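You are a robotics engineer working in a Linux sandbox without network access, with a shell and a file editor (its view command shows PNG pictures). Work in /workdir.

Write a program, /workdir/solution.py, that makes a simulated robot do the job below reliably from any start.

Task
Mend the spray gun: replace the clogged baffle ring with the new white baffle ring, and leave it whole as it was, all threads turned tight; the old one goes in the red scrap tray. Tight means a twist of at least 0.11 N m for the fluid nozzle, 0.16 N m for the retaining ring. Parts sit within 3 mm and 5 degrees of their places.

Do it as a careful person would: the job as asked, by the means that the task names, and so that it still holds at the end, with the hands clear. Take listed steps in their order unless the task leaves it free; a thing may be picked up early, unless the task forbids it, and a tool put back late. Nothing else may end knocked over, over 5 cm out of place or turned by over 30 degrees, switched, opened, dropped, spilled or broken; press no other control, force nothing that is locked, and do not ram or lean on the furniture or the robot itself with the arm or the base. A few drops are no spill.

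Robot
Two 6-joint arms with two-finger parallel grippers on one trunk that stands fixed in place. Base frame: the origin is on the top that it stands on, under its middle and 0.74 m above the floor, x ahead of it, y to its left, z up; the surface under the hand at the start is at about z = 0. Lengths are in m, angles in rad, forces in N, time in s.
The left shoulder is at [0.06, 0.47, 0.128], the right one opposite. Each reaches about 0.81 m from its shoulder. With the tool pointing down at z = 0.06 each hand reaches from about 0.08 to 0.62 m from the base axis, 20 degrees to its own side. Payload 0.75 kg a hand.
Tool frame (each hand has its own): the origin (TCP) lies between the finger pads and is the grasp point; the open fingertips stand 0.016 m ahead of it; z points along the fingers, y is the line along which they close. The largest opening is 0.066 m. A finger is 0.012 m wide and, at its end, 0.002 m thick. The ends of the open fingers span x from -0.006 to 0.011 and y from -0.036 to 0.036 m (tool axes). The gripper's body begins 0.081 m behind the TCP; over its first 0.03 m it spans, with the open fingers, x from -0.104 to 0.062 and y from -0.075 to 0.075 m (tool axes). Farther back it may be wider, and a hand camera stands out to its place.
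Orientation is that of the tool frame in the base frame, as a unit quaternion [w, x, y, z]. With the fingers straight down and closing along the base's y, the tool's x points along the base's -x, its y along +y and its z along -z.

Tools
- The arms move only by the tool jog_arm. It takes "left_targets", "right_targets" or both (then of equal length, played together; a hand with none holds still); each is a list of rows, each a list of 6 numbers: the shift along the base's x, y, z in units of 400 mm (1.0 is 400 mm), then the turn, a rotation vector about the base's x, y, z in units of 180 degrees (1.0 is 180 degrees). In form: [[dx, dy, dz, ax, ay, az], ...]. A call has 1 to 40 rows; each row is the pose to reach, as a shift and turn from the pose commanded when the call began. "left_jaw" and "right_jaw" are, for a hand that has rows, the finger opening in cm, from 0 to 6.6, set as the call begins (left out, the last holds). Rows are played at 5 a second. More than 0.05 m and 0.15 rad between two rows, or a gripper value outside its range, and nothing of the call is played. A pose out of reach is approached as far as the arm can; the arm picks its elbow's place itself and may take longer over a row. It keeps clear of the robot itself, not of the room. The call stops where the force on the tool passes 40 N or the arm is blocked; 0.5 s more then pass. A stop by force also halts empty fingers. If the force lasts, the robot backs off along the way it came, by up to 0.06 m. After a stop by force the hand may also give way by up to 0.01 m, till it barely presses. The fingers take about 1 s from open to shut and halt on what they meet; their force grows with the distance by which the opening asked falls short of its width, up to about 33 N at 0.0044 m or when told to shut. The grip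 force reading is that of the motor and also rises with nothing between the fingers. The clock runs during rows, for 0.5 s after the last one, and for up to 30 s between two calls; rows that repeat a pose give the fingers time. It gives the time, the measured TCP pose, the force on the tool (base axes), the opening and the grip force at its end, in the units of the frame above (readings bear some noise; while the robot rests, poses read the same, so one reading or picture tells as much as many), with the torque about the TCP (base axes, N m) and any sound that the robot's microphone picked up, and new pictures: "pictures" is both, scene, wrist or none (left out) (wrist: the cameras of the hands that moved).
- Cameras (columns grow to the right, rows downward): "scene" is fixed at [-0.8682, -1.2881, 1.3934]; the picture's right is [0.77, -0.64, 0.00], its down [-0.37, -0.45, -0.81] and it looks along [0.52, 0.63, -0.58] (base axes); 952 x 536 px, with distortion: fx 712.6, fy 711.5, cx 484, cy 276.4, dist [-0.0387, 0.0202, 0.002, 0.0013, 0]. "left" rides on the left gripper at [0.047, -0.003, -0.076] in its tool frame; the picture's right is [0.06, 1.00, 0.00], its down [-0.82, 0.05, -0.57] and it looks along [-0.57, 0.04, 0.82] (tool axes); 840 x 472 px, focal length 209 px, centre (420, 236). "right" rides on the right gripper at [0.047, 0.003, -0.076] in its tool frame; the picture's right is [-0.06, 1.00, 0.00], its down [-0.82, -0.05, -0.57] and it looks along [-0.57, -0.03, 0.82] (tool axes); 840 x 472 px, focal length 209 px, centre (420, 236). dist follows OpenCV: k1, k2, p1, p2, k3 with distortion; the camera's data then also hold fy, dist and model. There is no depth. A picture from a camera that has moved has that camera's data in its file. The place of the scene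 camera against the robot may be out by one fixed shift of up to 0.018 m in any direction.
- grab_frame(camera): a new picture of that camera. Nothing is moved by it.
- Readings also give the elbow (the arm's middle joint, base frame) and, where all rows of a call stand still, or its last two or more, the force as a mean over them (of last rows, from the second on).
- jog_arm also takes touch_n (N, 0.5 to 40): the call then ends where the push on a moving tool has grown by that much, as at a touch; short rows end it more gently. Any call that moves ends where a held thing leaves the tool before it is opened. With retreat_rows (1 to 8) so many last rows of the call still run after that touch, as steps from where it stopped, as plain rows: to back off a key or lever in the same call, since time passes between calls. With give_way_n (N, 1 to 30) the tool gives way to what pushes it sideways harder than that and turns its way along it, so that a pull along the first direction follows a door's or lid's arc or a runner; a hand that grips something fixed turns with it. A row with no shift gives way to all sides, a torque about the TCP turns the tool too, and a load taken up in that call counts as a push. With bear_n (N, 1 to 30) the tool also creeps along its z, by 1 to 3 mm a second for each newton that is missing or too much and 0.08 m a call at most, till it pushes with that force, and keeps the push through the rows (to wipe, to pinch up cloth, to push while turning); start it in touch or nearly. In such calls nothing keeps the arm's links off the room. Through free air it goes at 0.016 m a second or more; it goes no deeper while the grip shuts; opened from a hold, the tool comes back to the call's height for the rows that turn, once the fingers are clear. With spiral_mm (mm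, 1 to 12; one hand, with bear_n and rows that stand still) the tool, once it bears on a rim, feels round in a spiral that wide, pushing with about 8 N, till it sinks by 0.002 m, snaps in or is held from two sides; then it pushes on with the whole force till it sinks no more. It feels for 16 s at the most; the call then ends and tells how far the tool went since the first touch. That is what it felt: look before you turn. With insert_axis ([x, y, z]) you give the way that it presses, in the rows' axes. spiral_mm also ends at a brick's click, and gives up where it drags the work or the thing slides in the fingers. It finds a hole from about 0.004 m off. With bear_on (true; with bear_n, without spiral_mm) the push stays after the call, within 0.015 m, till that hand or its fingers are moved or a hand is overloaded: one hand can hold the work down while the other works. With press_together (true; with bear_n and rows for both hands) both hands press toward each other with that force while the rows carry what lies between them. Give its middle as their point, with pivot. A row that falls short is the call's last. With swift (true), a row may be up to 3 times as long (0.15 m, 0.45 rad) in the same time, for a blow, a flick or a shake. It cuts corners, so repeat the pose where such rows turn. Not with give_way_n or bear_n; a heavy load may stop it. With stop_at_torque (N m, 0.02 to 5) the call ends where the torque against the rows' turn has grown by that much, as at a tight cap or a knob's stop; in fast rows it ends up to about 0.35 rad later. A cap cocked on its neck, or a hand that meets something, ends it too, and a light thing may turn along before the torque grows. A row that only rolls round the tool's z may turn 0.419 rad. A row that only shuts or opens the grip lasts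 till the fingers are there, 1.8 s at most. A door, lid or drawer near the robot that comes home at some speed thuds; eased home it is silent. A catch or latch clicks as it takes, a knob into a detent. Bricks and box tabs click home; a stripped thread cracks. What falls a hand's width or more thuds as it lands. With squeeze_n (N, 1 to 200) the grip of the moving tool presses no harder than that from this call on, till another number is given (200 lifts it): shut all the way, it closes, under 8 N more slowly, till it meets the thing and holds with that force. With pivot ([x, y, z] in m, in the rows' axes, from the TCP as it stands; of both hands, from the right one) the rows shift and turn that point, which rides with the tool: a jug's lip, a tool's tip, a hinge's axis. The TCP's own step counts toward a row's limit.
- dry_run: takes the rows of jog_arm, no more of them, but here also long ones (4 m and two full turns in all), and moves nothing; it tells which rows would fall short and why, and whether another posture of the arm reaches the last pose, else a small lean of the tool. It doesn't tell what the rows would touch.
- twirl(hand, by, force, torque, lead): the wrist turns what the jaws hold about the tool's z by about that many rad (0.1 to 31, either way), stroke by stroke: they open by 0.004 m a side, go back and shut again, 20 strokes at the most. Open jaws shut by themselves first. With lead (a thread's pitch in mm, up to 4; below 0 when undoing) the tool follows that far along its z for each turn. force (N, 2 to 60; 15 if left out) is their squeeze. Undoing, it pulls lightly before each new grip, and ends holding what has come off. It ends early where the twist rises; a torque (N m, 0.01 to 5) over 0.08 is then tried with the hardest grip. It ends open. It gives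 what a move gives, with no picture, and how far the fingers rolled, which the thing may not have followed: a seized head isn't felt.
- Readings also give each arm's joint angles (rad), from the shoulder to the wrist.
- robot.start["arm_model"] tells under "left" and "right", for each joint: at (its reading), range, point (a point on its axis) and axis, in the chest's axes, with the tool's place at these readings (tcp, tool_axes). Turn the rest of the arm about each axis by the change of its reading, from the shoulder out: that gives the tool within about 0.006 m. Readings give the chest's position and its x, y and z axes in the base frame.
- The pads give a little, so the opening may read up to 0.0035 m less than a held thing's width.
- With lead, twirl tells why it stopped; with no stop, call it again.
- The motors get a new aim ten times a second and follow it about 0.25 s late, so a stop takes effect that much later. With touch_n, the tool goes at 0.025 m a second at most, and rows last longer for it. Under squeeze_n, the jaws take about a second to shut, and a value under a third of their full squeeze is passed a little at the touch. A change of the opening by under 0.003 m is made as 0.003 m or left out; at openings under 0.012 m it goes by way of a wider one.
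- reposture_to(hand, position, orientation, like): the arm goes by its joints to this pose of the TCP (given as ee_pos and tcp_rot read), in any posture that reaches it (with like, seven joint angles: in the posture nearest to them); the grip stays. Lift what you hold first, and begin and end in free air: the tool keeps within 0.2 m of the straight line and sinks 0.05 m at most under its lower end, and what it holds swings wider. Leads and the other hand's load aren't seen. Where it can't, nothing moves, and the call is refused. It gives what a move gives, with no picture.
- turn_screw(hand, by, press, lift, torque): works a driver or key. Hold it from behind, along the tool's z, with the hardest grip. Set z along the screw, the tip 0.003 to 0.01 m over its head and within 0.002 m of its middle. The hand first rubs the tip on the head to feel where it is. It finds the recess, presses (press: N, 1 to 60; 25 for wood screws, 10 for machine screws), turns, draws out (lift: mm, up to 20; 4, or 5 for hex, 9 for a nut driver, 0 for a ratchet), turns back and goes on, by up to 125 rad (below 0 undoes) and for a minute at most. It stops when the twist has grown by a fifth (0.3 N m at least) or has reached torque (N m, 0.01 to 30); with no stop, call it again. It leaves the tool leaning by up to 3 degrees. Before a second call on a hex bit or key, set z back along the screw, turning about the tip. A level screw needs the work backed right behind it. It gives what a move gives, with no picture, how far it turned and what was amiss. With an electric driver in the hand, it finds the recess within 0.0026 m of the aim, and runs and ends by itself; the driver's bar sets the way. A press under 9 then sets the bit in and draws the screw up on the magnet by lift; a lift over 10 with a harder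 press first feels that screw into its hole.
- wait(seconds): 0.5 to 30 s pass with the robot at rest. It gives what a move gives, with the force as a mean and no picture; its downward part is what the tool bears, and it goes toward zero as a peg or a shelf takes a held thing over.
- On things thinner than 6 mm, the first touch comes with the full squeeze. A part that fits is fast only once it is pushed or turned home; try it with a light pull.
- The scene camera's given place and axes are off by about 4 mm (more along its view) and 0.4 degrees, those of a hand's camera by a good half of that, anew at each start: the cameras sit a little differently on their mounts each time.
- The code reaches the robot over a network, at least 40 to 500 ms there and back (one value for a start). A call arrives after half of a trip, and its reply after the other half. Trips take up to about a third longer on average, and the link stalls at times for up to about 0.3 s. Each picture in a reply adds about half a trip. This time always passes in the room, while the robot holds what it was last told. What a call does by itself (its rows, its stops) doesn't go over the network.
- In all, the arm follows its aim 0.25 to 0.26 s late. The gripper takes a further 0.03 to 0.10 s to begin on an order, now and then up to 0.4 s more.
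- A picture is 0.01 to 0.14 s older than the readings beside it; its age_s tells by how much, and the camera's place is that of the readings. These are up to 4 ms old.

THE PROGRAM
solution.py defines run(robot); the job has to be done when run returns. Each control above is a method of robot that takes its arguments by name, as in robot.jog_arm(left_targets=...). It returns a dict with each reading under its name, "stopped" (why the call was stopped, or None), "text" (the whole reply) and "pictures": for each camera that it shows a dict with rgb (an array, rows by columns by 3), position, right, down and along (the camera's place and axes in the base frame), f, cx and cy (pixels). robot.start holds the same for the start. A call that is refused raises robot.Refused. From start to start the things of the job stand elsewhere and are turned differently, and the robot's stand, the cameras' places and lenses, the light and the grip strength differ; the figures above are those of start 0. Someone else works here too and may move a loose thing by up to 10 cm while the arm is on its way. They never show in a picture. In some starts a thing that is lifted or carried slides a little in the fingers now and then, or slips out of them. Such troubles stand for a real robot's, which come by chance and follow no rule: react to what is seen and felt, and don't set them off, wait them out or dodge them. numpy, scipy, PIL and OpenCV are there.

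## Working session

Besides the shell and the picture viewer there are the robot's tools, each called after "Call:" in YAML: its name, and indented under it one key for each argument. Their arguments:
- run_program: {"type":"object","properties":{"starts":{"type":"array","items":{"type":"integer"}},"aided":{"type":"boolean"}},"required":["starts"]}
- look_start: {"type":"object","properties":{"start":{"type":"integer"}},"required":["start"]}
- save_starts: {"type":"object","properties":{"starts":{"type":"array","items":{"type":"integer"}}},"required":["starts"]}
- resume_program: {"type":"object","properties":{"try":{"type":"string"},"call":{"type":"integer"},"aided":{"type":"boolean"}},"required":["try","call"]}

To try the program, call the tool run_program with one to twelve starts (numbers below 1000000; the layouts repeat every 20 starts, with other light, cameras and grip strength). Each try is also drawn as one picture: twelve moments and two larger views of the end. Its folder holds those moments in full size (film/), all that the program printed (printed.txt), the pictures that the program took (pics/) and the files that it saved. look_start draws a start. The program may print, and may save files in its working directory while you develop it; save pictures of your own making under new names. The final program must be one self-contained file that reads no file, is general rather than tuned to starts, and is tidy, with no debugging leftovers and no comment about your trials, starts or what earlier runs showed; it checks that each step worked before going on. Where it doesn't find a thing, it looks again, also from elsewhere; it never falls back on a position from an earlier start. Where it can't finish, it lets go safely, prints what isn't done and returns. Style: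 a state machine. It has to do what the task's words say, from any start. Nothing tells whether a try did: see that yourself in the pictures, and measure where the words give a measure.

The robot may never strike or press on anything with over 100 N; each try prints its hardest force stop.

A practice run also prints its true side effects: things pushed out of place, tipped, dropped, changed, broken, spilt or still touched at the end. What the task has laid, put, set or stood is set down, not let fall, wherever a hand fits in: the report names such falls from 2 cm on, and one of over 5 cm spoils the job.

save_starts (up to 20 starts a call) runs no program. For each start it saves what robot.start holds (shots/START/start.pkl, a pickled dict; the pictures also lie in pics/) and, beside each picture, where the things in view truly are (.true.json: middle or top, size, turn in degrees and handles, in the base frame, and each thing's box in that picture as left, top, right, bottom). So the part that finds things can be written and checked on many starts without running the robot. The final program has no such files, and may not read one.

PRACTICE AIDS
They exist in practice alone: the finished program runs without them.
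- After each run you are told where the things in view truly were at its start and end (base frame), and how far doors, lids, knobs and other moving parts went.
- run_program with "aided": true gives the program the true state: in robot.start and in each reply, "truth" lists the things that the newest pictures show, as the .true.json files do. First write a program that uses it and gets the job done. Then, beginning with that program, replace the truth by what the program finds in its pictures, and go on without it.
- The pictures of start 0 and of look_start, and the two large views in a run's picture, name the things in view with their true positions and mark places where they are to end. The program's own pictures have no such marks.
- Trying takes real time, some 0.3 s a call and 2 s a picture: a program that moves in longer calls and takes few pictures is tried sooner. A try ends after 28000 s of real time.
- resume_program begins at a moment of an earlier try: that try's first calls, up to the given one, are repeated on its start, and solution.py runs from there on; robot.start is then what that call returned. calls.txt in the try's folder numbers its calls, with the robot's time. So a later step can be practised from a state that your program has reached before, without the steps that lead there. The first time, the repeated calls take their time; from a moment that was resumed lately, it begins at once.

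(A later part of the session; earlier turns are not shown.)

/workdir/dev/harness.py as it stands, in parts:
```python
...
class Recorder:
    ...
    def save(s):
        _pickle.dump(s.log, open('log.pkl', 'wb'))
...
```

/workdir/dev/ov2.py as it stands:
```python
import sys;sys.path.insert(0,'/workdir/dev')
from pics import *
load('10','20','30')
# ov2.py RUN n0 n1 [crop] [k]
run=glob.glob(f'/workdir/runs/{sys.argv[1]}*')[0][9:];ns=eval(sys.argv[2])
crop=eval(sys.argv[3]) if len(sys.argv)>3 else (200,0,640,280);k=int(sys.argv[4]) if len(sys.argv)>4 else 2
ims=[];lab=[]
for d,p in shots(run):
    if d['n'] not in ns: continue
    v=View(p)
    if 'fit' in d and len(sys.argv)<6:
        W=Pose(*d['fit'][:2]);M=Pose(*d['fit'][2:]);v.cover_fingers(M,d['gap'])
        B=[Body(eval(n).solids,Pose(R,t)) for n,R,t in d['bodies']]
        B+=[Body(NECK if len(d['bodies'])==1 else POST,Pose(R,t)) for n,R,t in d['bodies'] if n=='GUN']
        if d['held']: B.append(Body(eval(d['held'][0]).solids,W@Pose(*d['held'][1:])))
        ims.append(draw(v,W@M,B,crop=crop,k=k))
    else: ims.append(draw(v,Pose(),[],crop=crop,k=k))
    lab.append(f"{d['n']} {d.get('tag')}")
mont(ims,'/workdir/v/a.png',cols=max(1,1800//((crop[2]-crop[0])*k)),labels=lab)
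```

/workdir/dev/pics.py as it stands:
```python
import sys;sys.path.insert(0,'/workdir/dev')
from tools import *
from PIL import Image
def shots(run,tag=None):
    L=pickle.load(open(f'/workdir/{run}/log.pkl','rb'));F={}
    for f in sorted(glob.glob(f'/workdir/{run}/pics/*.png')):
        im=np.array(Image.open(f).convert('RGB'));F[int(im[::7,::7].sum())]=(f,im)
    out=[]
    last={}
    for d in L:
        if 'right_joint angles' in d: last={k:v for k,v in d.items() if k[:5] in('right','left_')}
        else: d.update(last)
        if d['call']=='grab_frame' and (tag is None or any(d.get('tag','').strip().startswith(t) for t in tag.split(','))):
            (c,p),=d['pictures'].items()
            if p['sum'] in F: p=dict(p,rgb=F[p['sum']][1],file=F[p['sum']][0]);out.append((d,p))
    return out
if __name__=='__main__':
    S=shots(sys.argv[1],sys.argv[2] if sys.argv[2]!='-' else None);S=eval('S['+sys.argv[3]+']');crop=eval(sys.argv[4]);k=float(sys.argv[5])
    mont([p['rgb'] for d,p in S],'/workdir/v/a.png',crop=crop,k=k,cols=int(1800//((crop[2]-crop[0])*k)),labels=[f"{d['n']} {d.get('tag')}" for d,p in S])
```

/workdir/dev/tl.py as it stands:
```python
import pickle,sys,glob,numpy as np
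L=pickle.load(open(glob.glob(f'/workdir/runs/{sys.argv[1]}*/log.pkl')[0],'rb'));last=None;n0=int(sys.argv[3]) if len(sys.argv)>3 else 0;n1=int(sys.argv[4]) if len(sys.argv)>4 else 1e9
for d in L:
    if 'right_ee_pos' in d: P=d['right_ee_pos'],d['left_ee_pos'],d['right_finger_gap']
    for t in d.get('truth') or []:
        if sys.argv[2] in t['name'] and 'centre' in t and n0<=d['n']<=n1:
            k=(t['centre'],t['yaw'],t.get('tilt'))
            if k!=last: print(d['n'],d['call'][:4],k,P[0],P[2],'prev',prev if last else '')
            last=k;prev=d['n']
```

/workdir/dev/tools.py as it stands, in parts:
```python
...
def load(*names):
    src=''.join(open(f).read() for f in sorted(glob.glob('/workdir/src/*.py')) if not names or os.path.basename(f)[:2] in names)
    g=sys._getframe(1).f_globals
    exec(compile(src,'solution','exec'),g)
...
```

Call:
run_program:
  starts: [0,1,2,3,4,6,7,15]
  aided: true

```text
start 0: the program ran to its end; ended at 661 s after 330 calls; force stops 0; side effects: none; picture: runs/030_start0/film.png
truly, at the start (base frame, m): spray gun vice middle [0.284, -0.025, 0.083], turned -116.0 degrees; white baffle ring middle [0.305, -0.216, 0.019], turned -106.0 degrees; brass air cap middle [0.266, -0.077, 0.173], turned -116.0 degrees; fluid nozzle middle [0.266, -0.077, 0.167], turned -116.0 degrees; retaining ring middle [0.266, -0.077, 0.149], turned -116.0 degrees; red scrap tray inside top [0.231, 0.232, 0.004], turned -95.0 degrees; gun parts board middle [0.266, -0.282, 0.011], turned -106.0 degrees; spray gun leaflet middle [0.531, -0.085, 0.133], turned -92.0 degrees; red scrap tray middle [0.231, 0.232, 0.014], turned -95.0 degrees
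truly, at the end (base frame, m): spray gun vice middle [0.284, -0.025, 0.083], turned -116.0 degrees; white baffle ring middle [0.305, -0.216, 0.019], turned -106.0 degrees; brass air cap middle [0.392, -0.146, 0.015], turned 36.0 degrees; fluid nozzle middle [0.266, -0.078, 0.167], turned -116.0 degrees; retaining ring middle [0.244, -0.362, 0.02], turned 176.0 degrees; clogged baffle ring middle [0.266, -0.078, 0.15], turned -116.0 degrees; red scrap tray inside top [0.231, 0.232, 0.004], turned -95.0 degrees; gun parts board middle [0.266, -0.282, 0.011], turned -106.0 degrees; red scrap tray middle [0.231, 0.232, 0.014], turned -95.0 degrees; spray gun leaflet middle [0.531, -0.085, 0.133], turned -92.0 degrees; first print browser page middle [0.313, -0.742, 0.553], turned to -44.0 degrees (shut -55.0, open 55.0); label feeder middle [0.281, -0.545, -0.192], turned -90.0 degrees
truly, parts that move: first print browser page turns from -55 (shut) to 55 (open) degrees: -44 at the start, -44 to -44 on the way, -44 at the end
 149 TROUBLE take off the cap : the right arm was stopped: stopped in row 7 (right hand): the held thing left the tool; the commanded pose is now the measured one
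 158 r look16 False rel[  1.4  -2.4 224.3] h150 GUN60/93 OLD6/9 NOZ13/16 CAP25/78 | cap[  0.    0.  152.8] y2.1 true [ 392. -146.] z-7 y36 t95
 159 r look16 False rel[  1.3  -2.9 224.5] h150 GUN60/92 CAP25/85 | cap[  0.    0.  162.8] y2.1 true [ 392. -146.] z-7 y36 t95
 160 r look16 False rel[  0.4  -2.1 224.1] h150 GUN60/92 OLD3/3 CAP4/55 | cap[  0.    0.  172.8] y2.1 true [ 392. -146.] z-7 y36 t95
 324 r spot air cap False [259.6 -70.8 187.1] true [ 392. -146.] z-7 y36 t95 rel[ 350.  -431.7  119.4] h0 CAP23/107
 324 TROUBLE take off the cap : the air cap is nowhere to be seen
 329 TROUBLE take off the cap : row 1 steps farther than a row can; nothing moved
END take off the cap 329 cpu 51

start 1: the program ran to its end; ended at 567 s after 266 calls; force stops 0; side effects: none; picture: runs/030_start1/film.png
truly, at the start (base frame, m): spray gun vice middle [0.201, 0.043, 0.083], turned -73.0 degrees; white baffle ring middle [0.169, -0.203, 0.019], turned -58.0 degrees; brass air cap middle [0.223, -0.007, 0.173], turned -73.0 degrees; fluid nozzle middle [0.223, -0.007, 0.167], turned -73.0 degrees; retaining ring middle [0.223, -0.007, 0.149], turned -73.0 degrees; red scrap tray inside top [0.134, 0.256, 0.004], turned -113.0 degrees; spray gun leaflet middle [0.419, -0.069, 0.133], turned -91.0 degrees; red scrap tray middle [0.134, 0.256, 0.014], turned -113.0 degrees; gun parts board middle [0.192, -0.277, 0.011], turned -58.0 degrees
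truly, at the end (base frame, m): spray gun vice middle [0.2, 0.043, 0.083], turned -74.0 degrees; white baffle ring middle [0.169, -0.203, 0.019], turned -58.0 degrees; brass air cap middle [0.21, -0.304, 0.027], turned 18.0 degrees; fluid nozzle middle [0.182, -0.259, 0.022], turned 64.0 degrees; retaining ring middle [0.238, -0.345, 0.02], turned -103.0 degrees; clogged baffle ring middle [0.223, -0.007, 0.15], turned -74.0 degrees; red scrap tray inside top [0.134, 0.256, 0.004], turned -113.0 degrees; gun parts board middle [0.192, -0.277, 0.011], turned -58.0 degrees; spray gun leaflet middle [0.419, -0.069, 0.133], turned -91.0 degrees; red scrap tray middle [0.134, 0.256, 0.014], turned -113.0 degrees
  96 r look16 False rel[77.1  3.1 93.9] h47 BOA45/48 | held[78.4  0.4 71.4] tl[-1.8  0.7] in[ 2.7 -0.1 22.6] 70/81 true [ 236. -345.] z66 y-103 t1 | ring[-75.1  20.1  14.5] y0.0 true [ 169. -203.] z14
 250 TROUBLE scrap the old baffle : row 1 steps farther than a row can; nothing moved
 254 TROUBLE scrap the old baffle : row 1 steps farther than a row can; nothing moved
 258 TROUBLE scrap the old baffle : row 1 steps farther than a row can; nothing moved
 262 TROUBLE scrap the old baffle : row 1 steps farther than a row can; nothing moved
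END scrap the old baffle 262 cpu 19

start 2: the program ran to its end; ended at 1669 s after 1124 calls; force stops 1, the hardest at 40 N; side effects: none; picture: runs/030_start2/film.png
truly, at the start (base frame, m): spray gun vice middle [0.15, -0.024, 0.083], turned -106.0 degrees; white baffle ring middle [0.266, -0.195, 0.019], turned -92.0 degrees; brass air cap middle [0.142, -0.079, 0.173], turned -106.0 degrees; retaining ring middle [0.142, -0.079, 0.149], turned -106.0 degrees; red scrap tray inside top [0.276, 0.223, 0.004], turned -129.0 degrees; spray gun leaflet middle [0.492, -0.142, 0.133], turned -103.0 degrees; gun parts board middle [0.243, -0.269, 0.011], turned -92.0 degrees; red scrap tray middle [0.276, 0.223, 0.014], turned -129.0 degrees
truly, at the end (base frame, m): spray gun vice middle [0.146, -0.035, 0.083], turned -106.0 degrees; brass air cap middle [0.138, -0.09, 0.172], turned -106.0 degrees; retaining ring middle [0.138, -0.09, 0.149], turned -70.0 degrees; clogged baffle ring middle [0.276, 0.223, 0.009], turned 70.0 degrees; red scrap tray inside top [0.276, 0.223, 0.004], turned -129.0 degrees; gun parts board middle [0.243, -0.269, 0.011], turned -92.0 degrees; red scrap tray middle [0.276, 0.223, 0.014], turned -129.0 degrees; spray gun leaflet middle [0.492, -0.142, 0.133], turned -103.0 degrees
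 113 r look16 False rel[82.3  5.6 90.4] h42 BOA41/46 | held[85.   2.8 67.9] tl[-0.8  1.2] in[ 3.7 -0.  22.5] 71/82 true [ 242. -353.] z67 y177 t1 | ring[-75.2  20.1  14.5] y-0.3 true [ 266. -195.] z14
 772 TROUBLE fit the ring : the right arm was stopped: stopped in row 4 (right hand): the force on the tool passed its limit at 40 N (the readings are from after the stop); the commanded pose is now t
 774 MOVED spray gun vice [0.15, -0.024, 0.083] -> [0.147, -0.036, 0.083] -106.0 -106.0 tilt 0 since 773
 774 MOVED white baffle ring [0.141, -0.079, 0.149] -> [0.138, -0.091, 0.149] -106.0 -106.0 tilt 0 since 773
 774 MOVED brass air cap [0.141, -0.079, 0.172] -> [0.139, -0.087, 0.177] -113.0 -113.0 tilt 14 since 773
 774 MOVED fluid nozzle [0.142, -0.079, 0.167] -> [0.138, -0.091, 0.167] -52.0 -52.0 tilt 0 since 773
END None 1124 cpu 56

start 3: the program ran to its end; ended at 582 s after 284 calls; force stops 0; side effects: none; picture: runs/030_start3/film.png
truly, at the start (base frame, m): spray gun vice middle [0.232, 0.079, 0.083], turned -111.0 degrees; white baffle ring middle [0.255, -0.173, 0.019], turned -81.0 degrees; brass air cap middle [0.218, 0.025, 0.173], turned -111.0 degrees; fluid nozzle middle [0.218, 0.025, 0.167], turned -111.0 degrees; retaining ring middle [0.218, 0.025, 0.149], turned -111.0 degrees; red scrap tray inside top [0.219, 0.304, 0.004], turned -120.0 degrees; first print browser page middle [0.313, -0.692, 0.553], turned to -44.0 degrees (shut -55.0, open 55.0); red scrap tray middle [0.219, 0.304, 0.014], turned -120.0 degrees; second print browser page middle [0.296, -0.757, 0.553], turned to -36.0 degrees (shut -55.0, open 55.0); spray gun leaflet middle [0.483, -0.053, 0.133], turned -82.0 degrees; gun parts board middle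 [0.247, -0.251, 0.011], turned -81.0 degrees
truly, at the end (base frame, m): spray gun vice middle [0.231, 0.079, 0.083], turned -111.0 degrees; white baffle ring middle [0.255, -0.173, 0.019], turned -81.0 degrees; brass air cap middle [0.253, -0.284, 0.027], turned 143.0 degrees; fluid nozzle middle [0.244, -0.231, 0.022], turned -158.0 degrees; retaining ring middle [0.261, -0.332, 0.02], turned -68.0 degrees; clogged baffle ring middle [0.218, 0.025, 0.15], turned -111.0 degrees; red scrap tray inside top [0.219, 0.304, 0.004], turned -120.0 degrees; gun parts board middle [0.247, -0.251, 0.011], turned -81.0 degrees; red scrap tray middle [0.219, 0.304, 0.014], turned -120.0 degrees; spray gun leaflet middle [0.483, -0.053, 0.133], turned -82.0 degrees
truly, parts that move: first print browser page turns from -55 (shut) to 55 (open) degrees: -44 at the start, -44 to -44 on the way, -44 at the end; second print browser page turns from -55 (shut) to 55 (open) degrees: -36 at the start, -36 to -36 on the way, -36 at the end
 125 r look16 False rel[84.8  2.9 92.1] h46 BOA47/50 | held[85.3  1.1 67.7] tl[1.1 0.4] in[ 5.  -0.  23.9] 56/81 true [ 261. -334.] z68 y-67 t0 | ring[-75.   20.1  14.4] y0.0 true [ 255. -173.] z14 y-
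 268 TROUBLE scrap the old baffle : row 1 steps farther than a row can; nothing moved
 272 TROUBLE scrap the old baffle : row 1 steps farther than a row can; nothing moved
 276 TROUBLE scrap the old baffle : row 1 steps farther than a row can; nothing moved
 280 TROUBLE scrap the old baffle : row 1 steps farther than a row can; nothing moved
END scrap the old baffle 280 cpu 23

start 4: the program ran to its end; ended at 1326 s after 928 calls; force stops 0; side effects: none; picture: runs/030_start4/film.png
truly, at the start (base frame, m): spray gun vice middle [0.19, 0.004, 0.083], turned -85.0 degrees; white baffle ring middle [0.267, -0.162, 0.019], turned -73.0 degrees; brass air cap middle [0.201, -0.05, 0.173], turned -85.0 degrees; fluid nozzle middle [0.201, -0.05, 0.167], turned -85.0 degrees; retaining ring middle [0.201, -0.05, 0.149], turned -85.0 degrees; red scrap tray inside top [0.229, 0.269, 0.004], turned -67.0 degrees; gun parts board middle [0.269, -0.24, 0.011], turned -73.0 degrees; red scrap tray middle [0.229, 0.269, 0.014], turned -67.0 degrees; spray gun leaflet middle [0.511, -0.049, 0.133], turned -84.0 degrees
truly, at the end (base frame, m): spray gun vice middle [0.19, 0.005, 0.083], turned -85.0 degrees; brass air cap middle [0.202, -0.049, 0.172], turned -85.0 degrees; retaining ring middle [0.202, -0.05, 0.149], turned 137.0 degrees; clogged baffle ring middle [0.229, 0.269, 0.009], turned 171.0 degrees; red scrap tray inside top [0.229, 0.269, 0.004], turned -67.0 degrees; red scrap tray middle [0.229, 0.269, 0.014], turned -67.0 degrees; gun parts board middle [0.269, -0.239, 0.011], turned -73.0 degrees; first print browser page middle [0.313, -0.692, 0.553], turned to -44.0 degrees (shut -55.0, open 55.0)
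truly, parts that move: first print browser page turns from -55 (shut) to 55 (open) degrees: -44 at the start, -44 to -44 on the way, -44 at the end; second print browser page turns from -55 (shut) to 55 (open) degrees: -36 at the start, -36 to -36 on the way, -36 at the end
 111 r look16 False rel[76.6  2.  93.9] h42 BOA41/45 | held[78.5 -0.7 71.6] tl[-1.  -0.8] in[ 3.4 -0.  22.3] 71/81 true [ 293. -316.] z65 y-2 t1 | ring[-75.2  20.1  14.4] y-0.0 true [ 267. -162.] z14 
 259 r look16 False rel[-23.5  -2.6  85.7] h102 BOA35/35 | held[-20.7  -2.7  65.6] tl[-0.3 -0.2] in[ 2.4  0.  20.1] 39/41 true [ 261. -220.] z66 y-1 t2 | ring[76.6 -1.   7.9] true [ 289. -313.] z8 y-3
END None 928 cpu 45

start 6: the program ran to its end; ended at 266 s after 122 calls; force stops 0; side effects: sg ring is still touched; picture: runs/030_start6/film.png
truly, at the start (base frame, m): spray gun vice middle [0.27, 0.071, 0.083], turned -104.0 degrees; white baffle ring middle [0.322, -0.11, 0.019], turned -104.0 degrees; brass air cap middle [0.264, 0.016, 0.173], turned -104.0 degrees; fluid nozzle middle [0.264, 0.016, 0.167], turned -104.0 degrees; retaining ring middle [0.264, 0.016, 0.149], turned -104.0 degrees; red scrap tray inside top [0.264, 0.339, 0.004], turned -72.0 degrees; spray gun leaflet middle [0.517, 0.127, 0.133], turned -81.0 degrees; gun parts board middle [0.285, -0.178, 0.011], turned -104.0 degrees; red scrap tray middle [0.264, 0.339, 0.014], turned -72.0 degrees
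truly, at the end (base frame, m): spray gun vice middle [0.245, 0.071, 0.084], turned -119.0 degrees; white baffle ring middle [0.322, -0.11, 0.019], turned -104.0 degrees; brass air cap middle [0.222, 0.021, 0.174], turned -118.0 degrees; fluid nozzle middle [0.222, 0.021, 0.169], turned -119.0 degrees; retaining ring middle [0.223, 0.02, 0.151], turned -114.0 degrees; red scrap tray inside top [0.264, 0.339, 0.004], turned -72.0 degrees; gun parts board middle [0.285, -0.178, 0.011], turned -104.0 degrees; spray gun leaflet middle [0.517, 0.127, 0.133], turned -81.0 degrees; red scrap tray middle [0.264, 0.339, 0.014], turned -72.0 degrees; first print browser page middle [0.363, -0.642, 0.553], turned to -44.0 degrees (shut -55.0, open 55.0); second print browser page middle [0.346, -0.707, 0.553], turned to -36.0 degrees (shut -55.0, open 55.0)
truly, parts that move: first print browser page turns from -55 (shut) to 55 (open) degrees: -44 at the start, -44 to -44 on the way, -44 at the end; second print browser page turns from -55 (shut) to 55 (open) degrees: -36 at the start, -36 to -36 on the way, -36 at the end
  39 MOVED spray gun vice [0.27, 0.071, 0.083] -> [0.26, 0.074, 0.086] -104.0 -104.0 tilt 6 since 38
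  39 MOVED brass air cap [0.264, 0.016, 0.173] -> [0.243, 0.021, 0.177] -104.0 -104.0 tilt 6 since 38
  39 MOVED fluid nozzle [0.264, 0.016, 0.167] -> [0.244, 0.021, 0.172] -104.0 -104.0 tilt 6 since 38
  39 MOVED retaining ring [0.264, 0.016, 0.149] -> [0.246, 0.02, 0.154] -104.0 -102.0 tilt 6 since 38
 122 MOVED fluid nozzle [0.232, 0.017, 0.167] -> [0.22, 0.022, 0.17] -117.0 -119.0 tilt 3 since 121
 122 MOVED retaining ring [0.232, 0.017, 0.149] -> [0.221, 0.021, 0.152] -115.0 -114.0 tilt 3 since 121
 122 TROUBLE unscrew the ring : the left arm was stopped: stopped in row 11 (left hand): the held thing left the tool; the commanded pose is now the measured one
END unscrew the ring 122 cpu 10

start 7: the program ran to its end; ended at 524 s after 253 calls; force stops 0; side effects: none; picture: runs/030_start7/film.png
truly, at the start (base frame, m): spray gun vice middle [0.175, -0.03, 0.083], turned -126.0 degrees; white baffle ring middle [0.25, -0.2, 0.019], turned -87.0 degrees; brass air cap middle [0.148, -0.079, 0.173], turned -126.0 degrees; retaining ring middle [0.148, -0.079, 0.149], turned -126.0 degrees; red scrap tray inside top [0.172, 0.266, 0.004], turned -116.0 degrees; spray gun leaflet middle [0.458, -0.135, 0.133], turned -86.0 degrees; gun parts board middle [0.233, -0.276, 0.011], turned -87.0 degrees; red scrap tray middle [0.172, 0.266, 0.014], turned -116.0 degrees
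truly, at the end (base frame, m): spray gun vice middle [0.174, -0.03, 0.083], turned -125.0 degrees; white baffle ring middle [0.25, -0.2, 0.019], turned -87.0 degrees; brass air cap middle [0.235, -0.31, 0.027], turned -13.0 degrees; fluid nozzle middle [0.232, -0.257, 0.022], turned 82.0 degrees; retaining ring middle [0.239, -0.359, 0.02], turned -8.0 degrees; clogged baffle ring middle [0.148, -0.079, 0.15], turned -125.0 degrees; red scrap tray inside top [0.172, 0.266, 0.004], turned -116.0 degrees; gun parts board middle [0.234, -0.276, 0.011], turned -87.0 degrees; spray gun leaflet middle [0.458, -0.135, 0.133], turned -86.0 degrees; red scrap tray middle [0.172, 0.266, 0.014], turned -116.0 degrees
 109 r look16 False rel[81.3  0.3 91.8] h38 BOA36/43 | held[82.7 -1.7 69.9] tl[-0.1  0. ] in[ 2.7  0.  21.9] 0/0 true [ 233. -360.] z51 y-11 t25 | ring[-75.   20.2  14.5] y-0.1 true [ 250. -200.] z14 
 237 TROUBLE scrap the old baffle : row 1 steps farther than a row can; nothing moved
 241 TROUBLE scrap the old baffle : row 1 steps farther than a row can; nothing moved
 245 TROUBLE scrap the old baffle : row 1 steps farther than a row can; nothing moved
 249 TROUBLE scrap the old baffle : row 1 steps farther than a row can; nothing moved
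END scrap the old baffle 249 cpu 20

start 15: the program ran to its end; ended at 157 s after 102 calls; force stops 0; side effects: sg ring is still touched; picture: runs/030_start15/film.png
truly, at the start (base frame, m): spray gun vice middle [0.265, 0.096, 0.083], turned -142.0 degrees; white baffle ring middle [0.336, -0.159, 0.019], turned -93.0 degrees; brass air cap middle [0.226, 0.057, 0.173], turned -142.0 degrees; retaining ring middle [0.226, 0.057, 0.149], turned -142.0 degrees; red scrap tray inside top [0.253, 0.297, 0.004], turned -86.0 degrees; red scrap tray middle [0.253, 0.297, 0.014], turned -86.0 degrees; first print browser page middle [0.363, -0.692, 0.553], turned to -44.0 degrees (shut -55.0, open 55.0); second print browser page middle [0.346, -0.757, 0.553], turned to -36.0 degrees (shut -55.0, open 55.0); spray gun leaflet middle [0.562, 0.06, 0.133], turned -92.0 degrees; gun parts board middle [0.311, -0.232, 0.011], turned -93.0 degrees
truly, at the end (base frame, m): spray gun vice middle [0.263, 0.092, 0.083], turned -141.0 degrees; white baffle ring middle [0.336, -0.159, 0.019], turned -93.0 degrees; brass air cap middle [0.225, 0.053, 0.173], turned -143.0 degrees; fluid nozzle middle [0.225, 0.052, 0.167], turned -141.0 degrees; retaining ring middle [0.225, 0.052, 0.149], turned -141.0 degrees; red scrap tray inside top [0.253, 0.297, 0.004], turned -86.0 degrees; red scrap tray middle [0.253, 0.297, 0.014], turned -86.0 degrees; gun parts board middle [0.311, -0.232, 0.011], turned -93.0 degrees; spray gun leaflet middle [0.562, 0.06, 0.133], turned -92.0 degrees; first print browser page middle [0.363, -0.692, 0.553], turned to -44.0 degrees (shut -55.0, open 55.0); second print browser page middle [0.346, -0.757, 0.553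], turned to -36.0 degrees (shut -55.0, open 55.0)
truly, parts that move: first print browser page turns from -55 (shut) to 55 (open) degrees: -44 at the start, -44 to -44 on the way, -44 at the end; second print browser page turns from -55 (shut) to 55 (open) degrees: -36 at the start, -36 to -36 on the way, -36 at the end
  30 MOVED spray gun vice [0.265, 0.096, 0.083] -> [0.269, 0.09, 0.088] -142.0 -144.0 tilt 7 since 29
  30 MOVED brass air cap [0.226, 0.057, 0.173] -> [0.235, 0.044, 0.177] -142.0 -144.0 tilt 7 since 29
  30 MOVED fluid nozzle [0.226, 0.057, 0.167] -> [0.235, 0.044, 0.172] -142.0 -144.0 tilt 7 since 29
  30 MOVED retaining ring [0.226, 0.057, 0.149] -> [0.234, 0.046, 0.154] -142.0 -138.0 tilt 7 since 29
 102 MOVED fluid nozzle [0.222, 0.061, 0.167] -> [0.225, 0.052, 0.167] -145.0 -141.0 tilt 0 since 101
 102 MOVED retaining ring [0.222, 0.061, 0.149] -> [0.225, 0.052, 0.149] -142.0 -141.0 tilt 0 since 101
 102 TROUBLE unscrew the ring : the left arm was stopped: stopped in row 12 (left hand): the held thing left the tool; the commanded pose is now the measured one
END unscrew the ring 102 cpu 10
```

```bash
cd /workdir && sed -n '/== scrap/,$p' runs/030_start1/trace.txt | cut -c1-200 | head -14; python3 - <<'E'
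import pickle,numpy as np
np.set_printoptions(precision=3,suppress=True,linewidth=200)
L=pickle.load(open('runs/030_start1/log.pkl','rb'))
for d in L:
    if 244<=d['n']<=254 and d['call']!='grab_frame': print(d['n'],d['call'],{k:(len(v),np.array(v[0]),np.array(v[-1])) if 'targets' in k else v for k,v in d['args'].items()},d['left_joint angles'])
E
echo; sed -n '1,30p' runs/030_start6/trace.txt | cut -c1-180
```

```text
 249 == scrap the old baffle
 250 TROUBLE scrap the old baffle : row 1 steps farther than a row can; nothing moved
 254 == scrap the old baffle
 254 TROUBLE scrap the old baffle : row 1 steps farther than a row can; nothing moved
 258 == scrap the old baffle
 258 TROUBLE scrap the old baffle : row 1 steps farther than a row can; nothing moved
 262 == scrap the old baffle
 262 TROUBLE scrap the old baffle : row 1 steps farther than a row can; nothing moved
244 jog_arm {'right_targets': (6, array([-0.   , -0.001, -0.013, -0.003,  0.002,  0.   ]), array([ 0.   ,  0.001, -0.011, -0.002,  0.001,  0.   ]))} [0.237, -0.525, 0.0, 1.845, 0.002, 1.812, 0.236]
246 jog_arm {'right_targets': (6, array([-0.001, -0.002, -0.002,  0.008, -0.001, -0.001]), array([ 0.001,  0.001, -0.013,  0.015, -0.001, -0.001]))} [0.237, -0.525, 0.0, 1.845, 0.002, 1.812, 0.236]
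247 jog_arm {'right_targets': (6, array([0., 0., 0., 0., 0., 0.]), array([0., 0., 0., 0., 0., 0.])), 'right_jaw': 3.25} [0.237, -0.525, 0.0, 1.845, 0.002, 1.812, 0.236]
248 jog_arm {'right_targets': (5, array([ 0.002,  0.006,  0.065,  0.006, -0.002,  0.001]), array([-0.001, -0.002,  0.103,  0.001, -0.001,  0.   ]))} [0.237, -0.525, 0.0, 1.845, 0.002, 1.812, 0.236]
250 jog_arm {'right_targets': (10, array([-0.   ,  0.006,  0.075,  0.006, -0.002,  0.002]), array([-0.003, -0.006,  0.42 ,  0.001, -0.001,  0.   ]))} [0.237, -0.525, 0.0, 1.845, 0.002, 1.812, 0.236]
251 jog_arm {'right_targets': (1, array([0., 0., 0., 0., 0., 0.]), array([0., 0., 0., 0., 0., 0.]))} [0.237, -0.525, 0.0, 1.845, 0.002, 1.812, 0.236]
252 jog_arm {'right_targets': (6, array([0., 0., 0., 0., 0., 0.]), array([0., 0., 0., 0., 0., 0.])), 'right_jaw': 4.659999999999999} [0.237, -0.525, 0.0, 1.845, 0.002, 1.812, 0.236]
253 jog_arm {'left_targets': (1, array([0., 0., 0., 0., 0., 0.]), array([0., 0., 0., 0., 0., 0.]))} [0.237, -0.525, 0.0, 1.845, 0.002, 1.812, 0.236]
254 jog_arm {'left_targets': (6, array([0., 0., 0., 0., 0., 0.]), array([0., 0., 0., 0., 0., 0.])), 'left_jaw': 6.6000000000000005} [0.237, -0.525, 0.0, 1.845, 0.002, 1.812, 0.236]

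   0 == find the things
   7 r sight spray gun True [266.2   7.4] -105 err[0.3 0.9 0.  0.  0.  2.4]
   8 r sight parts board True [ 290.9 -180.4] 75 err[ 1.9 -0.4  0.   0.   0.   0.2]
  10 l sight scrap tray True [271.9 333.9] 111 err[-0.9 -2.  -0.   0.   0.   7.1]
  12 r sight parts board True [ 289.5 -181.9] 76 err[ 1.6 -0.2 -0.   0.   0.  -0.1] rel[  1.3  -1.6 201.7] h-0 
  14 r look16  rel[  0.5   0.9 120.5] h-0 BOA71/71
  16 r look16 True rel[ -0.6  -0.9 120.8] h-0 BOA71/71 NEW22/22 | ring[-75.3  20.2  14.5] y-0.2 true [ 322. -110.] z14 y-104 t0
  16 == unscrew the ring
  20 l sight spray gun True [262.1  17.1] -101 err[-2.1 -1.6  0.   0.   0.  14.1] rel[ 10.2   5.1 238.7] h165 
  22 l look16 True rel[ 14.    6.9 236.4] h165 GUN41/77 NOZ16/16 CAP76/96 RIN42/63 | ring[  0.1   0.1 137.4] true [264.  16.] z137 y-104 t0
  24 l look8 True rel[  3.9   2.3 187.4] h164 GUN49/84 NOZ16/16 CAP76/86 RIN27/51 | ring[  0.2  -0.1 136.1] true [264.  16.] z137 y-104 t0
  26 l look8 True rel[  6.8  -0.7 168.3] h84 GUN35/48 NOZ9/9 CAP64/70 RIN42/54 | ring[  0.    0.  136.2] true [264.  16.] z137 y-104 t0
  32 l look3 True rel[ -0.5   0.2 156.7] h84 GUN32/44 NOZ7/7 CAP59/70 RIN37/52 | ring[  0.    0.  136.4] true [264.  16.] z137 y-104 t0
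  35 l look3 True rel[ -0.4  -0.6 157.1] h84 GUN29/43 NOZ7/7 CAP60/70 RIN38/52 | ring[  0.1   0.  136.5] true [264.  16.] z137 y-104 t0
  37 l look3 True rel[  0.3  -0.  158.6] h84 GUN30/44 NOZ7/7 CAP60/70 RIN38/53 | ring[  0.   -0.  136.4] true [264.  16.] z137 y-104 t0
  38 grip retaining ring 45.7
  39 MOVED spray gun vice [0.27, 0.071, 0.083] -> [0.26, 0.074, 0.086] -104.0 -104.0 tilt 6 since 38
  39 MOVED brass air cap [0.264, 0.016, 0.173] -> [0.243, 0.021, 0.177] -104.0 -104.0 tilt 6 since 38
  39 MOVED fluid nozzle [0.264, 0.016, 0.167] -> [0.244, 0.021, 0.172] -104.0 -104.0 tilt 6 since 38
  39 MOVED retaining ring [0.264, 0.016, 0.149] -> [0.246, 0.02, 0.154] -104.0 -102.0 tilt 6 since 38
  39 TROUBLE unscrew the ring : the left arm was stopped: stopped in row 12 (left hand): the held thing left the tool; the commanded pose is now the measured one
  43 MOVED spray gun vice [0.261, 0.073, 0.086] -> [0.266, 0.072, 0.084] -104.0 -104.0 tilt 2 since 42
  43 MOVED brass air cap [0.245, 0.021, 0.176] -> [0.255, 0.018, 0.174] -104.0 -104.0 tilt 2 since 42
  43 MOVED fluid nozzle [0.246, 0.02, 0.171] -> [0.256, 0.018, 0.169] -104.0 -104.0 tilt 2 since 42
  43 MOVED retaining ring [0.248, 0.02, 0.153] -> [0.256, 0.018, 0.151] -102.0 -102.0 tilt 2 since 42
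  44 MOVED brass air cap [0.255, 0.018, 0.174] -> [0.262, 0.016, 0.173] -104.0 -104.0 tilt 0 since 43
  44 MOVED fluid nozzle [0.256, 0.018, 0.169] -> [0.262, 0.016, 0.167] -104.0 -104.0 tilt 0 since 43
  44 MOVED retaining ring [0.256, 0.018, 0.151] -> [0.262, 0.016, 0.149] -102.0 -102.0 tilt 0 since 43
  45 == unscrew the ring
  48 l sight spray gun True [259.6  16.2] -102 err[-2.7 -1.5  0.   0.   0.  11.4] rel[-13.1   3.6 234.9] h165 
```

```bash
cd /workdir && python3 - <<'E'
import pickle,numpy as np
np.set_printoptions(precision=3,suppress=True,linewidth=200)
for r,a,b in [('030_start6',36,39),('030_start15',27,30)]:
  L=pickle.load(open(f'runs/{r}/log.pkl','rb'))
  for d in L:
    if a<=d['n']<=b and d['call']!='grab_frame': print(d['n'],{k:(len(v),np.array(v[min(11,len(v)-1)])) if 'targets' in k else v for k,v in d['args'].items()},d['left_joint angles'],d['left_ee_pos'],d['left_wrist_force'],d['left_wrist_torque'],d['left_finger_gap'],d['stopped'])
print(L[0]['arm_model']['left']['range'])
print([(k,L[0]['arm_model']['left'][k]) for k in ('point','axis','tcp')])
E
grep -n "^ *3[89] \|^3[89]" runs/030_start6/calls.txt | cut -c1-300
```

```text
36 {'left_targets': (5, array([ 0.   , -0.001,  0.002, -0.001, -0.   ,  0.   ]))} [1.126, 0.482, 0.0, 1.145, 0.031, 1.534, 2.588] [0.264, 0.0271, 0.1493] [-0.7, 2.5, -0.5] [0.01, 0.08, -0.06] 0.059 None
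38 {'left_targets': (6, array([0., 0., 0., 0., 0., 0.])), 'squeeze_n': 200, 'left_jaw': 0.0} [1.122, 0.483, 0.0, 1.145, 0.028, 1.529, 2.588] [0.2668, 0.0276, 0.1494] [-0.7, 2.9, 0.6] [-0.22, -0.13, -0.04] 0.0457 None
39 {'left_targets': (38, array([ 0.   , -0.   , -0.   , -0.014, -0.009, -0.522]))} [1.089, 0.482, 0.0, 1.138, 0.017, 1.513, 1.089] [0.2855, 0.0313, 0.152] [5.0, -0.9, -0.9] [0.4, 0.43, 0.06] 0.0 stopped in row 12 (left hand): the held thing left the tool; the commanded pose is now the measured one
27 {'left_targets': (8, array([-0.001,  0.   , -0.027, -0.   ,  0.   , -0.001]))} [1.173, 0.284, 0.0, 1.414, 0.073, 1.415, 2.592] [0.2195, 0.055, 0.1618] [-1.3, 1.6, -3.0] [-0.23, -0.1, 0.06] 0.0589 None
29 {'left_targets': (6, array([0., 0., 0., 0., 0., 0.])), 'squeeze_n': 200, 'left_jaw': 0.0} [1.173, 0.284, 0.0, 1.414, 0.073, 1.415, 2.592] [0.2195, 0.055, 0.1619] [0.6, -1.2, -0.5] [0.08, 0.04, -0.02] 0.0449 None
30 {'left_targets': (38, array([ 0.   , -0.   ,  0.   , -0.024, -0.04 , -0.521]))} [1.213, 0.271, 0.0, 1.41, 0.094, 1.435, 0.909] [0.1971, 0.0503, 0.1693] [-1.1, 1.9, 1.8] [-0.31, -0.11, 0.06] 0.0 stopped in row 13 (left hand): the held thing left the tool; the commanded pose is now the measured one
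[[-3.05433, 3.05433], [-1.81514, 1.22173], [0.0, 0.0], [0.03491, 3.10669], [-3.05433, 3.05433], [-1.8326, 2.19911], [-3.05433, 3.05433]]
[('point', [[0.06, 0.47, -0.048], [0.06, 0.47, 0.0], [0.06, 0.47, 0.0], [0.089, 0.4477, 0.3037], [0.2428, 0.3293, 0.3524], [0.3196, 0.2702, 0.3767], [0.3186, 0.271, 0.272]]), ('axis', [[0.0, 0.0, -1.0], [0.6099, 0.7925, 0.0], [0.0, 0.0, 0.0], [0.6099, 0.7925, 0.0], [-0.7687, 0.5915, -0.2433], [0.6098, 0.7926, 0.0004], [0.0097, -0.008, 0.9999]]), ('tcp', [0.3178, 0.2718, 0.177])]
38:38 75.0 s jog_arm
39:39 78.5 s jog_arm
```

```bash
cd /workdir && python3 dev/ov2.py 030_start6 '[26,37]' '(170,0,670,330)' 1 && ls runs/030_start6/film && python3 - <<'E'
from PIL import Image
import glob
F=sorted(glob.glob('/workdir/runs/030_start6/film/*.png'));a=Image.open('/workdir/v/a.png')
ims=[Image.open(f) for f in F[3:5]];print(ims[0].size,a.size)
o=Image.new('RGB',(1500,330+420));o.paste(a,(0,0))
for i,m in enumerate(ims): o.paste(m.resize((746,420)),(750*i,330))
o.save('/workdir/v/a.png')
E
```

```text
00_0s.png
01_21s.png
02_37s.png
03_60s.png
04_79s.png
05_103s.png
06_123s.png
07_146s.png
08_179s.png
09_211s.png
10_238s.png
11_266s.png
(640, 400) (1000, 330)
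```

View /workdir/v/a.png

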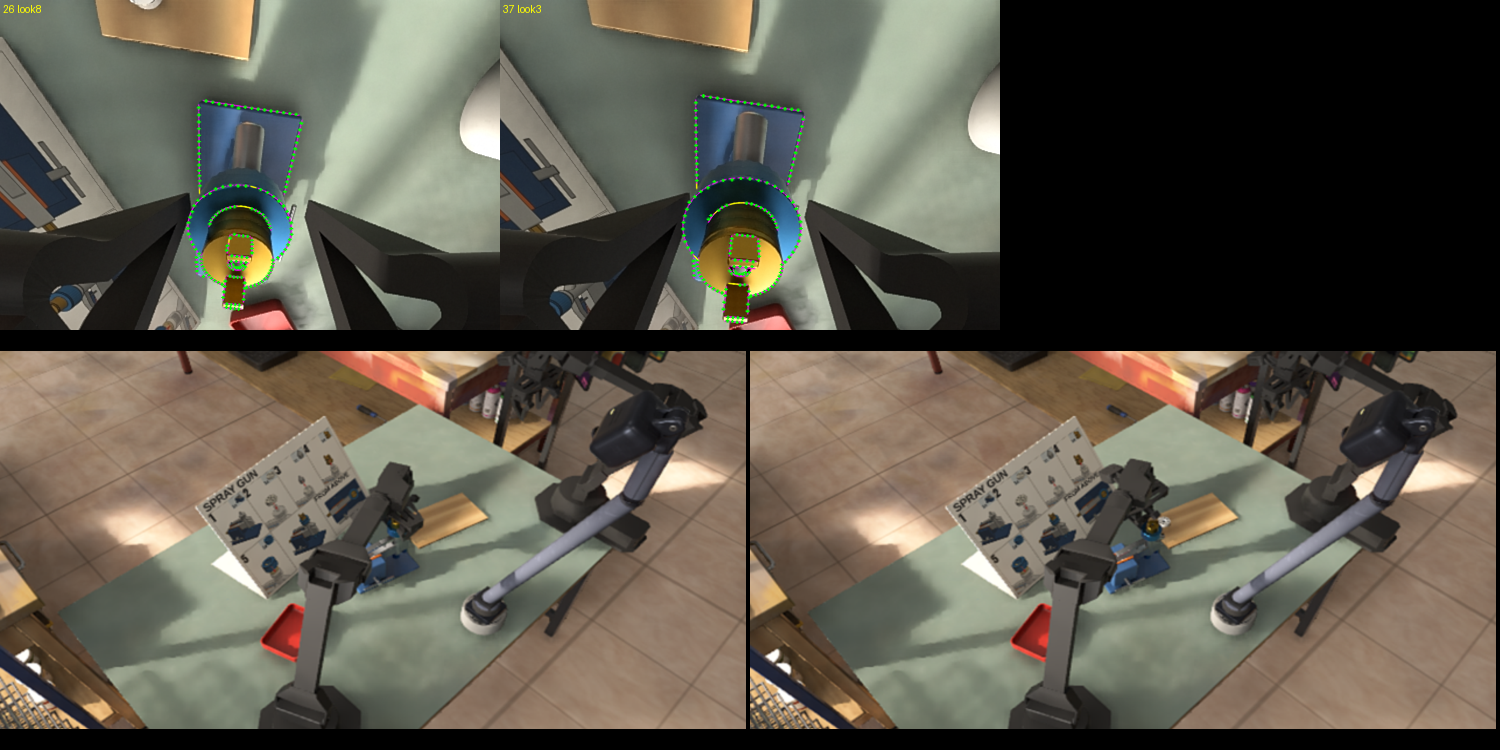

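```bash
cd /workdir && python3 dev/tl.py 030_start0 "air cap" 138 152; python3 dev/tl.py 030_start7 "retaining" 96 120; grep -A12 "== take off the ring" runs/030_start7/trace.txt | tail -1 >/dev/null; awk '$1>=103 && $1<=122' runs/030_start7/trace.txt | cut -c1-150| sed 's/rel\[[^]]*\] //'; echo; awk '$1>=748 && $1<=774' runs/030_start2/trace.txt | cut -c1-170| sed 's/rel\[[^]]*\] //'
```

```text
138 jog_ ([0.266, -0.077, 0.173], -114.0, 0) [0.2561, -0.0697, 0.1843] 0.0429 prev 
141 jog_ ([0.266, -0.078, 0.173], -114.0, 0) [0.2569, -0.0704, 0.184] 0.027 prev 140
142 jog_ ([0.266, -0.078, 0.175], -114.0, 0) [0.2567, -0.0707, 0.1872] 0.027 prev 141
143 jog_ ([0.266, -0.078, 0.183], -114.0, 0) [0.2565, -0.0707, 0.1949] 0.027 prev 142
144 jog_ ([0.266, -0.079, 0.189], -114.0, 0) [0.2568, -0.0715, 0.2009] 0.027 prev 143
145 jog_ ([0.265, -0.078, 0.193], -114.0, 0) [0.2559, -0.0708, 0.2048] 0.027 prev 144
146 jog_ ([0.266, -0.078, 0.201], -114.0, 1) [0.257, -0.071, 0.213] 0.027 prev 145
147 jog_ ([0.266, -0.078, 0.207], -114.0, 1) [0.257, -0.0711, 0.2186] 0.027 prev 146
148 jog_ ([0.266, -0.078, 0.227], -114.0, 0) [0.257, -0.0706, 0.2383] 0.027 prev 147
149 jog_ ([0.382, -0.149, 0.015], -175.0, 95) [0.2561, -0.1958, 0.2172] 0.0 prev 148
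150 jog_ ([0.392, -0.146, 0.015], 36.0, 95) [0.256, -0.1958, 0.2172] 0.0 prev 149
96 jog_ ([0.148, -0.079, 0.154], -68.0, 0) [0.1523, -0.0812, 0.1705] 0.0459 prev 
97 jog_ ([0.148, -0.078, 0.163], -68.0, 0) [0.1519, -0.0806, 0.18] 0.0459 prev 96
98 jog_ ([0.148, -0.078, 0.168], -68.0, 1) [0.1523, -0.0808, 0.184] 0.0459 prev 97
99 jog_ ([0.148, -0.079, 0.175], -68.0, 1) [0.1522, -0.081, 0.1914] 0.0459 prev 98
100 jog_ ([0.148, -0.077, 0.179], -68.0, 0) [0.1525, -0.0796, 0.1953] 0.0459 prev 99
101 jog_ ([0.148, -0.079, 0.186], -68.0, 1) [0.1519, -0.0815, 0.2026] 0.0459 prev 100
102 jog_ ([0.148, -0.078, 0.194], -68.0, 0) [0.1523, -0.0806, 0.2101] 0.0459 prev 101
103 jog_ ([0.148, -0.079, 0.199], -68.0, 1) [0.1521, -0.0812, 0.2155] 0.0459 prev 102
104 jog_ ([0.148, -0.078, 0.205], -68.0, 0) [0.1522, -0.0806, 0.2215] 0.0459 prev 103
105 jog_ ([0.238, -0.359, 0.185], -10.0, 24) [0.2447, -0.3575, 0.2024] 0.0452 prev 104
107 jog_ ([0.233, -0.36, 0.076], -11.0, 25) [0.2395, -0.358, 0.0931] 0.0452 prev 106
110 jog_ ([0.233, -0.359, 0.029], -11.0, 24) [0.2401, -0.3567, 0.0456] 0.0452 prev 109
111 jog_ ([0.235, -0.359, 0.029], -12.0, 24) [0.242, -0.3569, 0.0455] 0.0452 prev 110
113 jog_ ([0.234, -0.359, 0.026], -10.0, 17) [0.2409, -0.3565, 0.0404] 0.0449 prev 112
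114 jog_ ([0.235, -0.36, 0.023], -9.0, 8) [0.2416, -0.3571, 0.0369] 0.0446 prev 113
116 jog_ ([0.238, -0.359, 0.02], -8.0, 0) [0.2433, -0.3573, 0.0349] 0.0446 prev 115
117 jog_ ([0.238, -0.36, 0.02], -8.0, 0) [0.2433, -0.3571, 0.0346] 0.0597 prev 116
 106 r sight parts board True [ 231.6 -277.4] -85 err[ 1.5 -0.2  0.   0.   0.  -1.4] h39  | held[ 82.2   3.8 179.2] tl[ 0.1 -0.
 108 r look16  h38 BOA36/43 | held[82.6 -1.6 70.1] tl[-0.1  0.1] in[ 2.7  0.  21.9] 0/0 true [ 233. -360.] z51 y-11 t25
 109 r look16 False h38 BOA36/43 | held[82.7 -1.7 69.9] tl[-0.1  0. ] in[ 2.7  0.  21.9] 0/0 true [ 233. -360.] z51 y-11 t25 | rin
 112 r look8  h38 BOA37/38 | held[81.8  1.2 22.5] tl[-0.3 -0.8] in[ 2.7  0.  21.9] 0/0 true [ 235. -359.] z4 y-12 t24
 115 r look3  h38 BOA40/40 | held[84.9 -4.4 10.7] tl[-3.9  6. ] in[ 7.7 -0.  25.3] 68/82 true [ 235. -360.] z7 y-9 t8
 119 r look8 True h39 BOA54/55 RIN96/96 | ring[83.8  0.8  8. ] true [ 238. -360.] z8 y-8 t0
 119 == take off the cap
 122 r sight spray gun True [148.5 -80. ] -122 err[ 1.2  1.2 -0.   0.   0.  -1.7] h-30 

 749 r look3  h-14 GUN60/88 NOZ13/16 CAP28/42 | held[  0.2  -0.2 156.2] tl[-0.8  0. ] in[ 3.5 -0.2 20.2] 58/80 true [142. -78.] z156 y120 t1
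 749 stir 1.0
 751 r look3  h-14 GUN58/86 NOZ8/16 CAP36/41 | held[ -0.   -0.3 156.2] tl[0.3 0. ] in[ 3.5 -0.2 20.1] 59/80 true [142. -78.] z156 y120 t1
 753 r look3  h-14 GUN59/86 NOZ11/16 CAP39/43 | held[ -0.1  -0.2 156.2] tl[ 0.3 -0. ] in[ 3.5 -0.2 20.1] 59/80 true [142. -78.] z156 y120 t1
 753 stir 1.5
 755 r look3  h-14 GUN57/87 NOZ14/16 CAP35/42 | held[ -0.1  -0.2 156.3] tl[0.1 0.1] in[ 3.5 -0.2 20.1] 60/80 true [142. -78.] z156 y120 t1
 757 r look3  h-14 GUN58/86 NOZ9/16 CAP34/43 | held[  0.   -0.5 156.6] tl[0.1 0.3] in[ 3.6 -0.2 20. ] 59/79 true [142. -78.] z157 y120 t1
 757 stir 2.0
 759 r look3  h-14 GUN61/90 NOZ12/16 CAP35/40 | held[  0.    0.4 154.2] tl[ 0.1 -0.1] in[ 3.5 -0.2 20.1] 48/79 true [142. -78.] z154 y120 t1
 761 r look3  h-14 GUN57/88 NOZ9/16 CAP33/35 | held[  0.1   0.3 151. ] tl[-0.4 -0.3] in[ 3.5 -0.2 20.4] 45/80 true [142. -78.] z151 y120 t1
 763 r look3  h-14 GUN55/86 NOZ8/16 CAP29/32 | held[  0.2   0.4 148.2] tl[-0.8 -0.6] in[ 3.3 -0.1 20.5] 39/80 true [142. -78.] z148 y120 t1
 765 r look3  h-14 GUN56/86 NOZ9/16 CAP28/31 | held[  0.2   0.1 148.3] tl[-0.9 -0.2] in[ 3.6 -0.1 20.2] 37/80 true [142. -78.] z148 y120 t1
 765 stir 1.0
 767 r look3  h-14 GUN56/85 NOZ7/16 CAP30/33 | held[ -0.1  -0.  146.9] tl[-0.  0.] in[ 3.6 -0.1 20.2] 37/80 true [142. -78.] z147 y120 t1
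 769 r look3  h-14 GUN57/85 NOZ9/16 CAP27/32 | held[ -0.1  -0.  146.3] tl[-0.2  0. ] in[ 3.6 -0.1 20.2] 37/80 true [142. -78.] z146 y120 t1
 769 stir 1.5
 771 r look3  h-14 GUN55/83 NOZ4/12 CAP21/28 | held[ -0.4   0.2 144. ] tl[0.  0.1] in[ 3.6 -0.1 20.2] 37/80 true [142. -78.] z144 y120 t1
 772 TROUBLE fit the ring : the right arm was stopped: stopped in row 4 (right hand): the force on the tool passed its limit at 40 N (the readings are from after the stop
 774 MOVED spray gun vice [0.15, -0.024, 0.083] -> [0.147, -0.036, 0.083] -106.0 -106.0 tilt 0 since 773
 774 MOVED white baffle ring [0.141, -0.079, 0.149] -> [0.138, -0.091, 0.149] -106.0 -106.0 tilt 0 since 773
 774 MOVED brass air cap [0.141, -0.079, 0.172] -> [0.139, -0.087, 0.177] -113.0 -113.0 tilt 14 since 773
 774 MOVED fluid nozzle [0.142, -0.079, 0.167] -> [0.138, -0.091, 0.167] -52.0 -52.0 tilt 0 since 773
```

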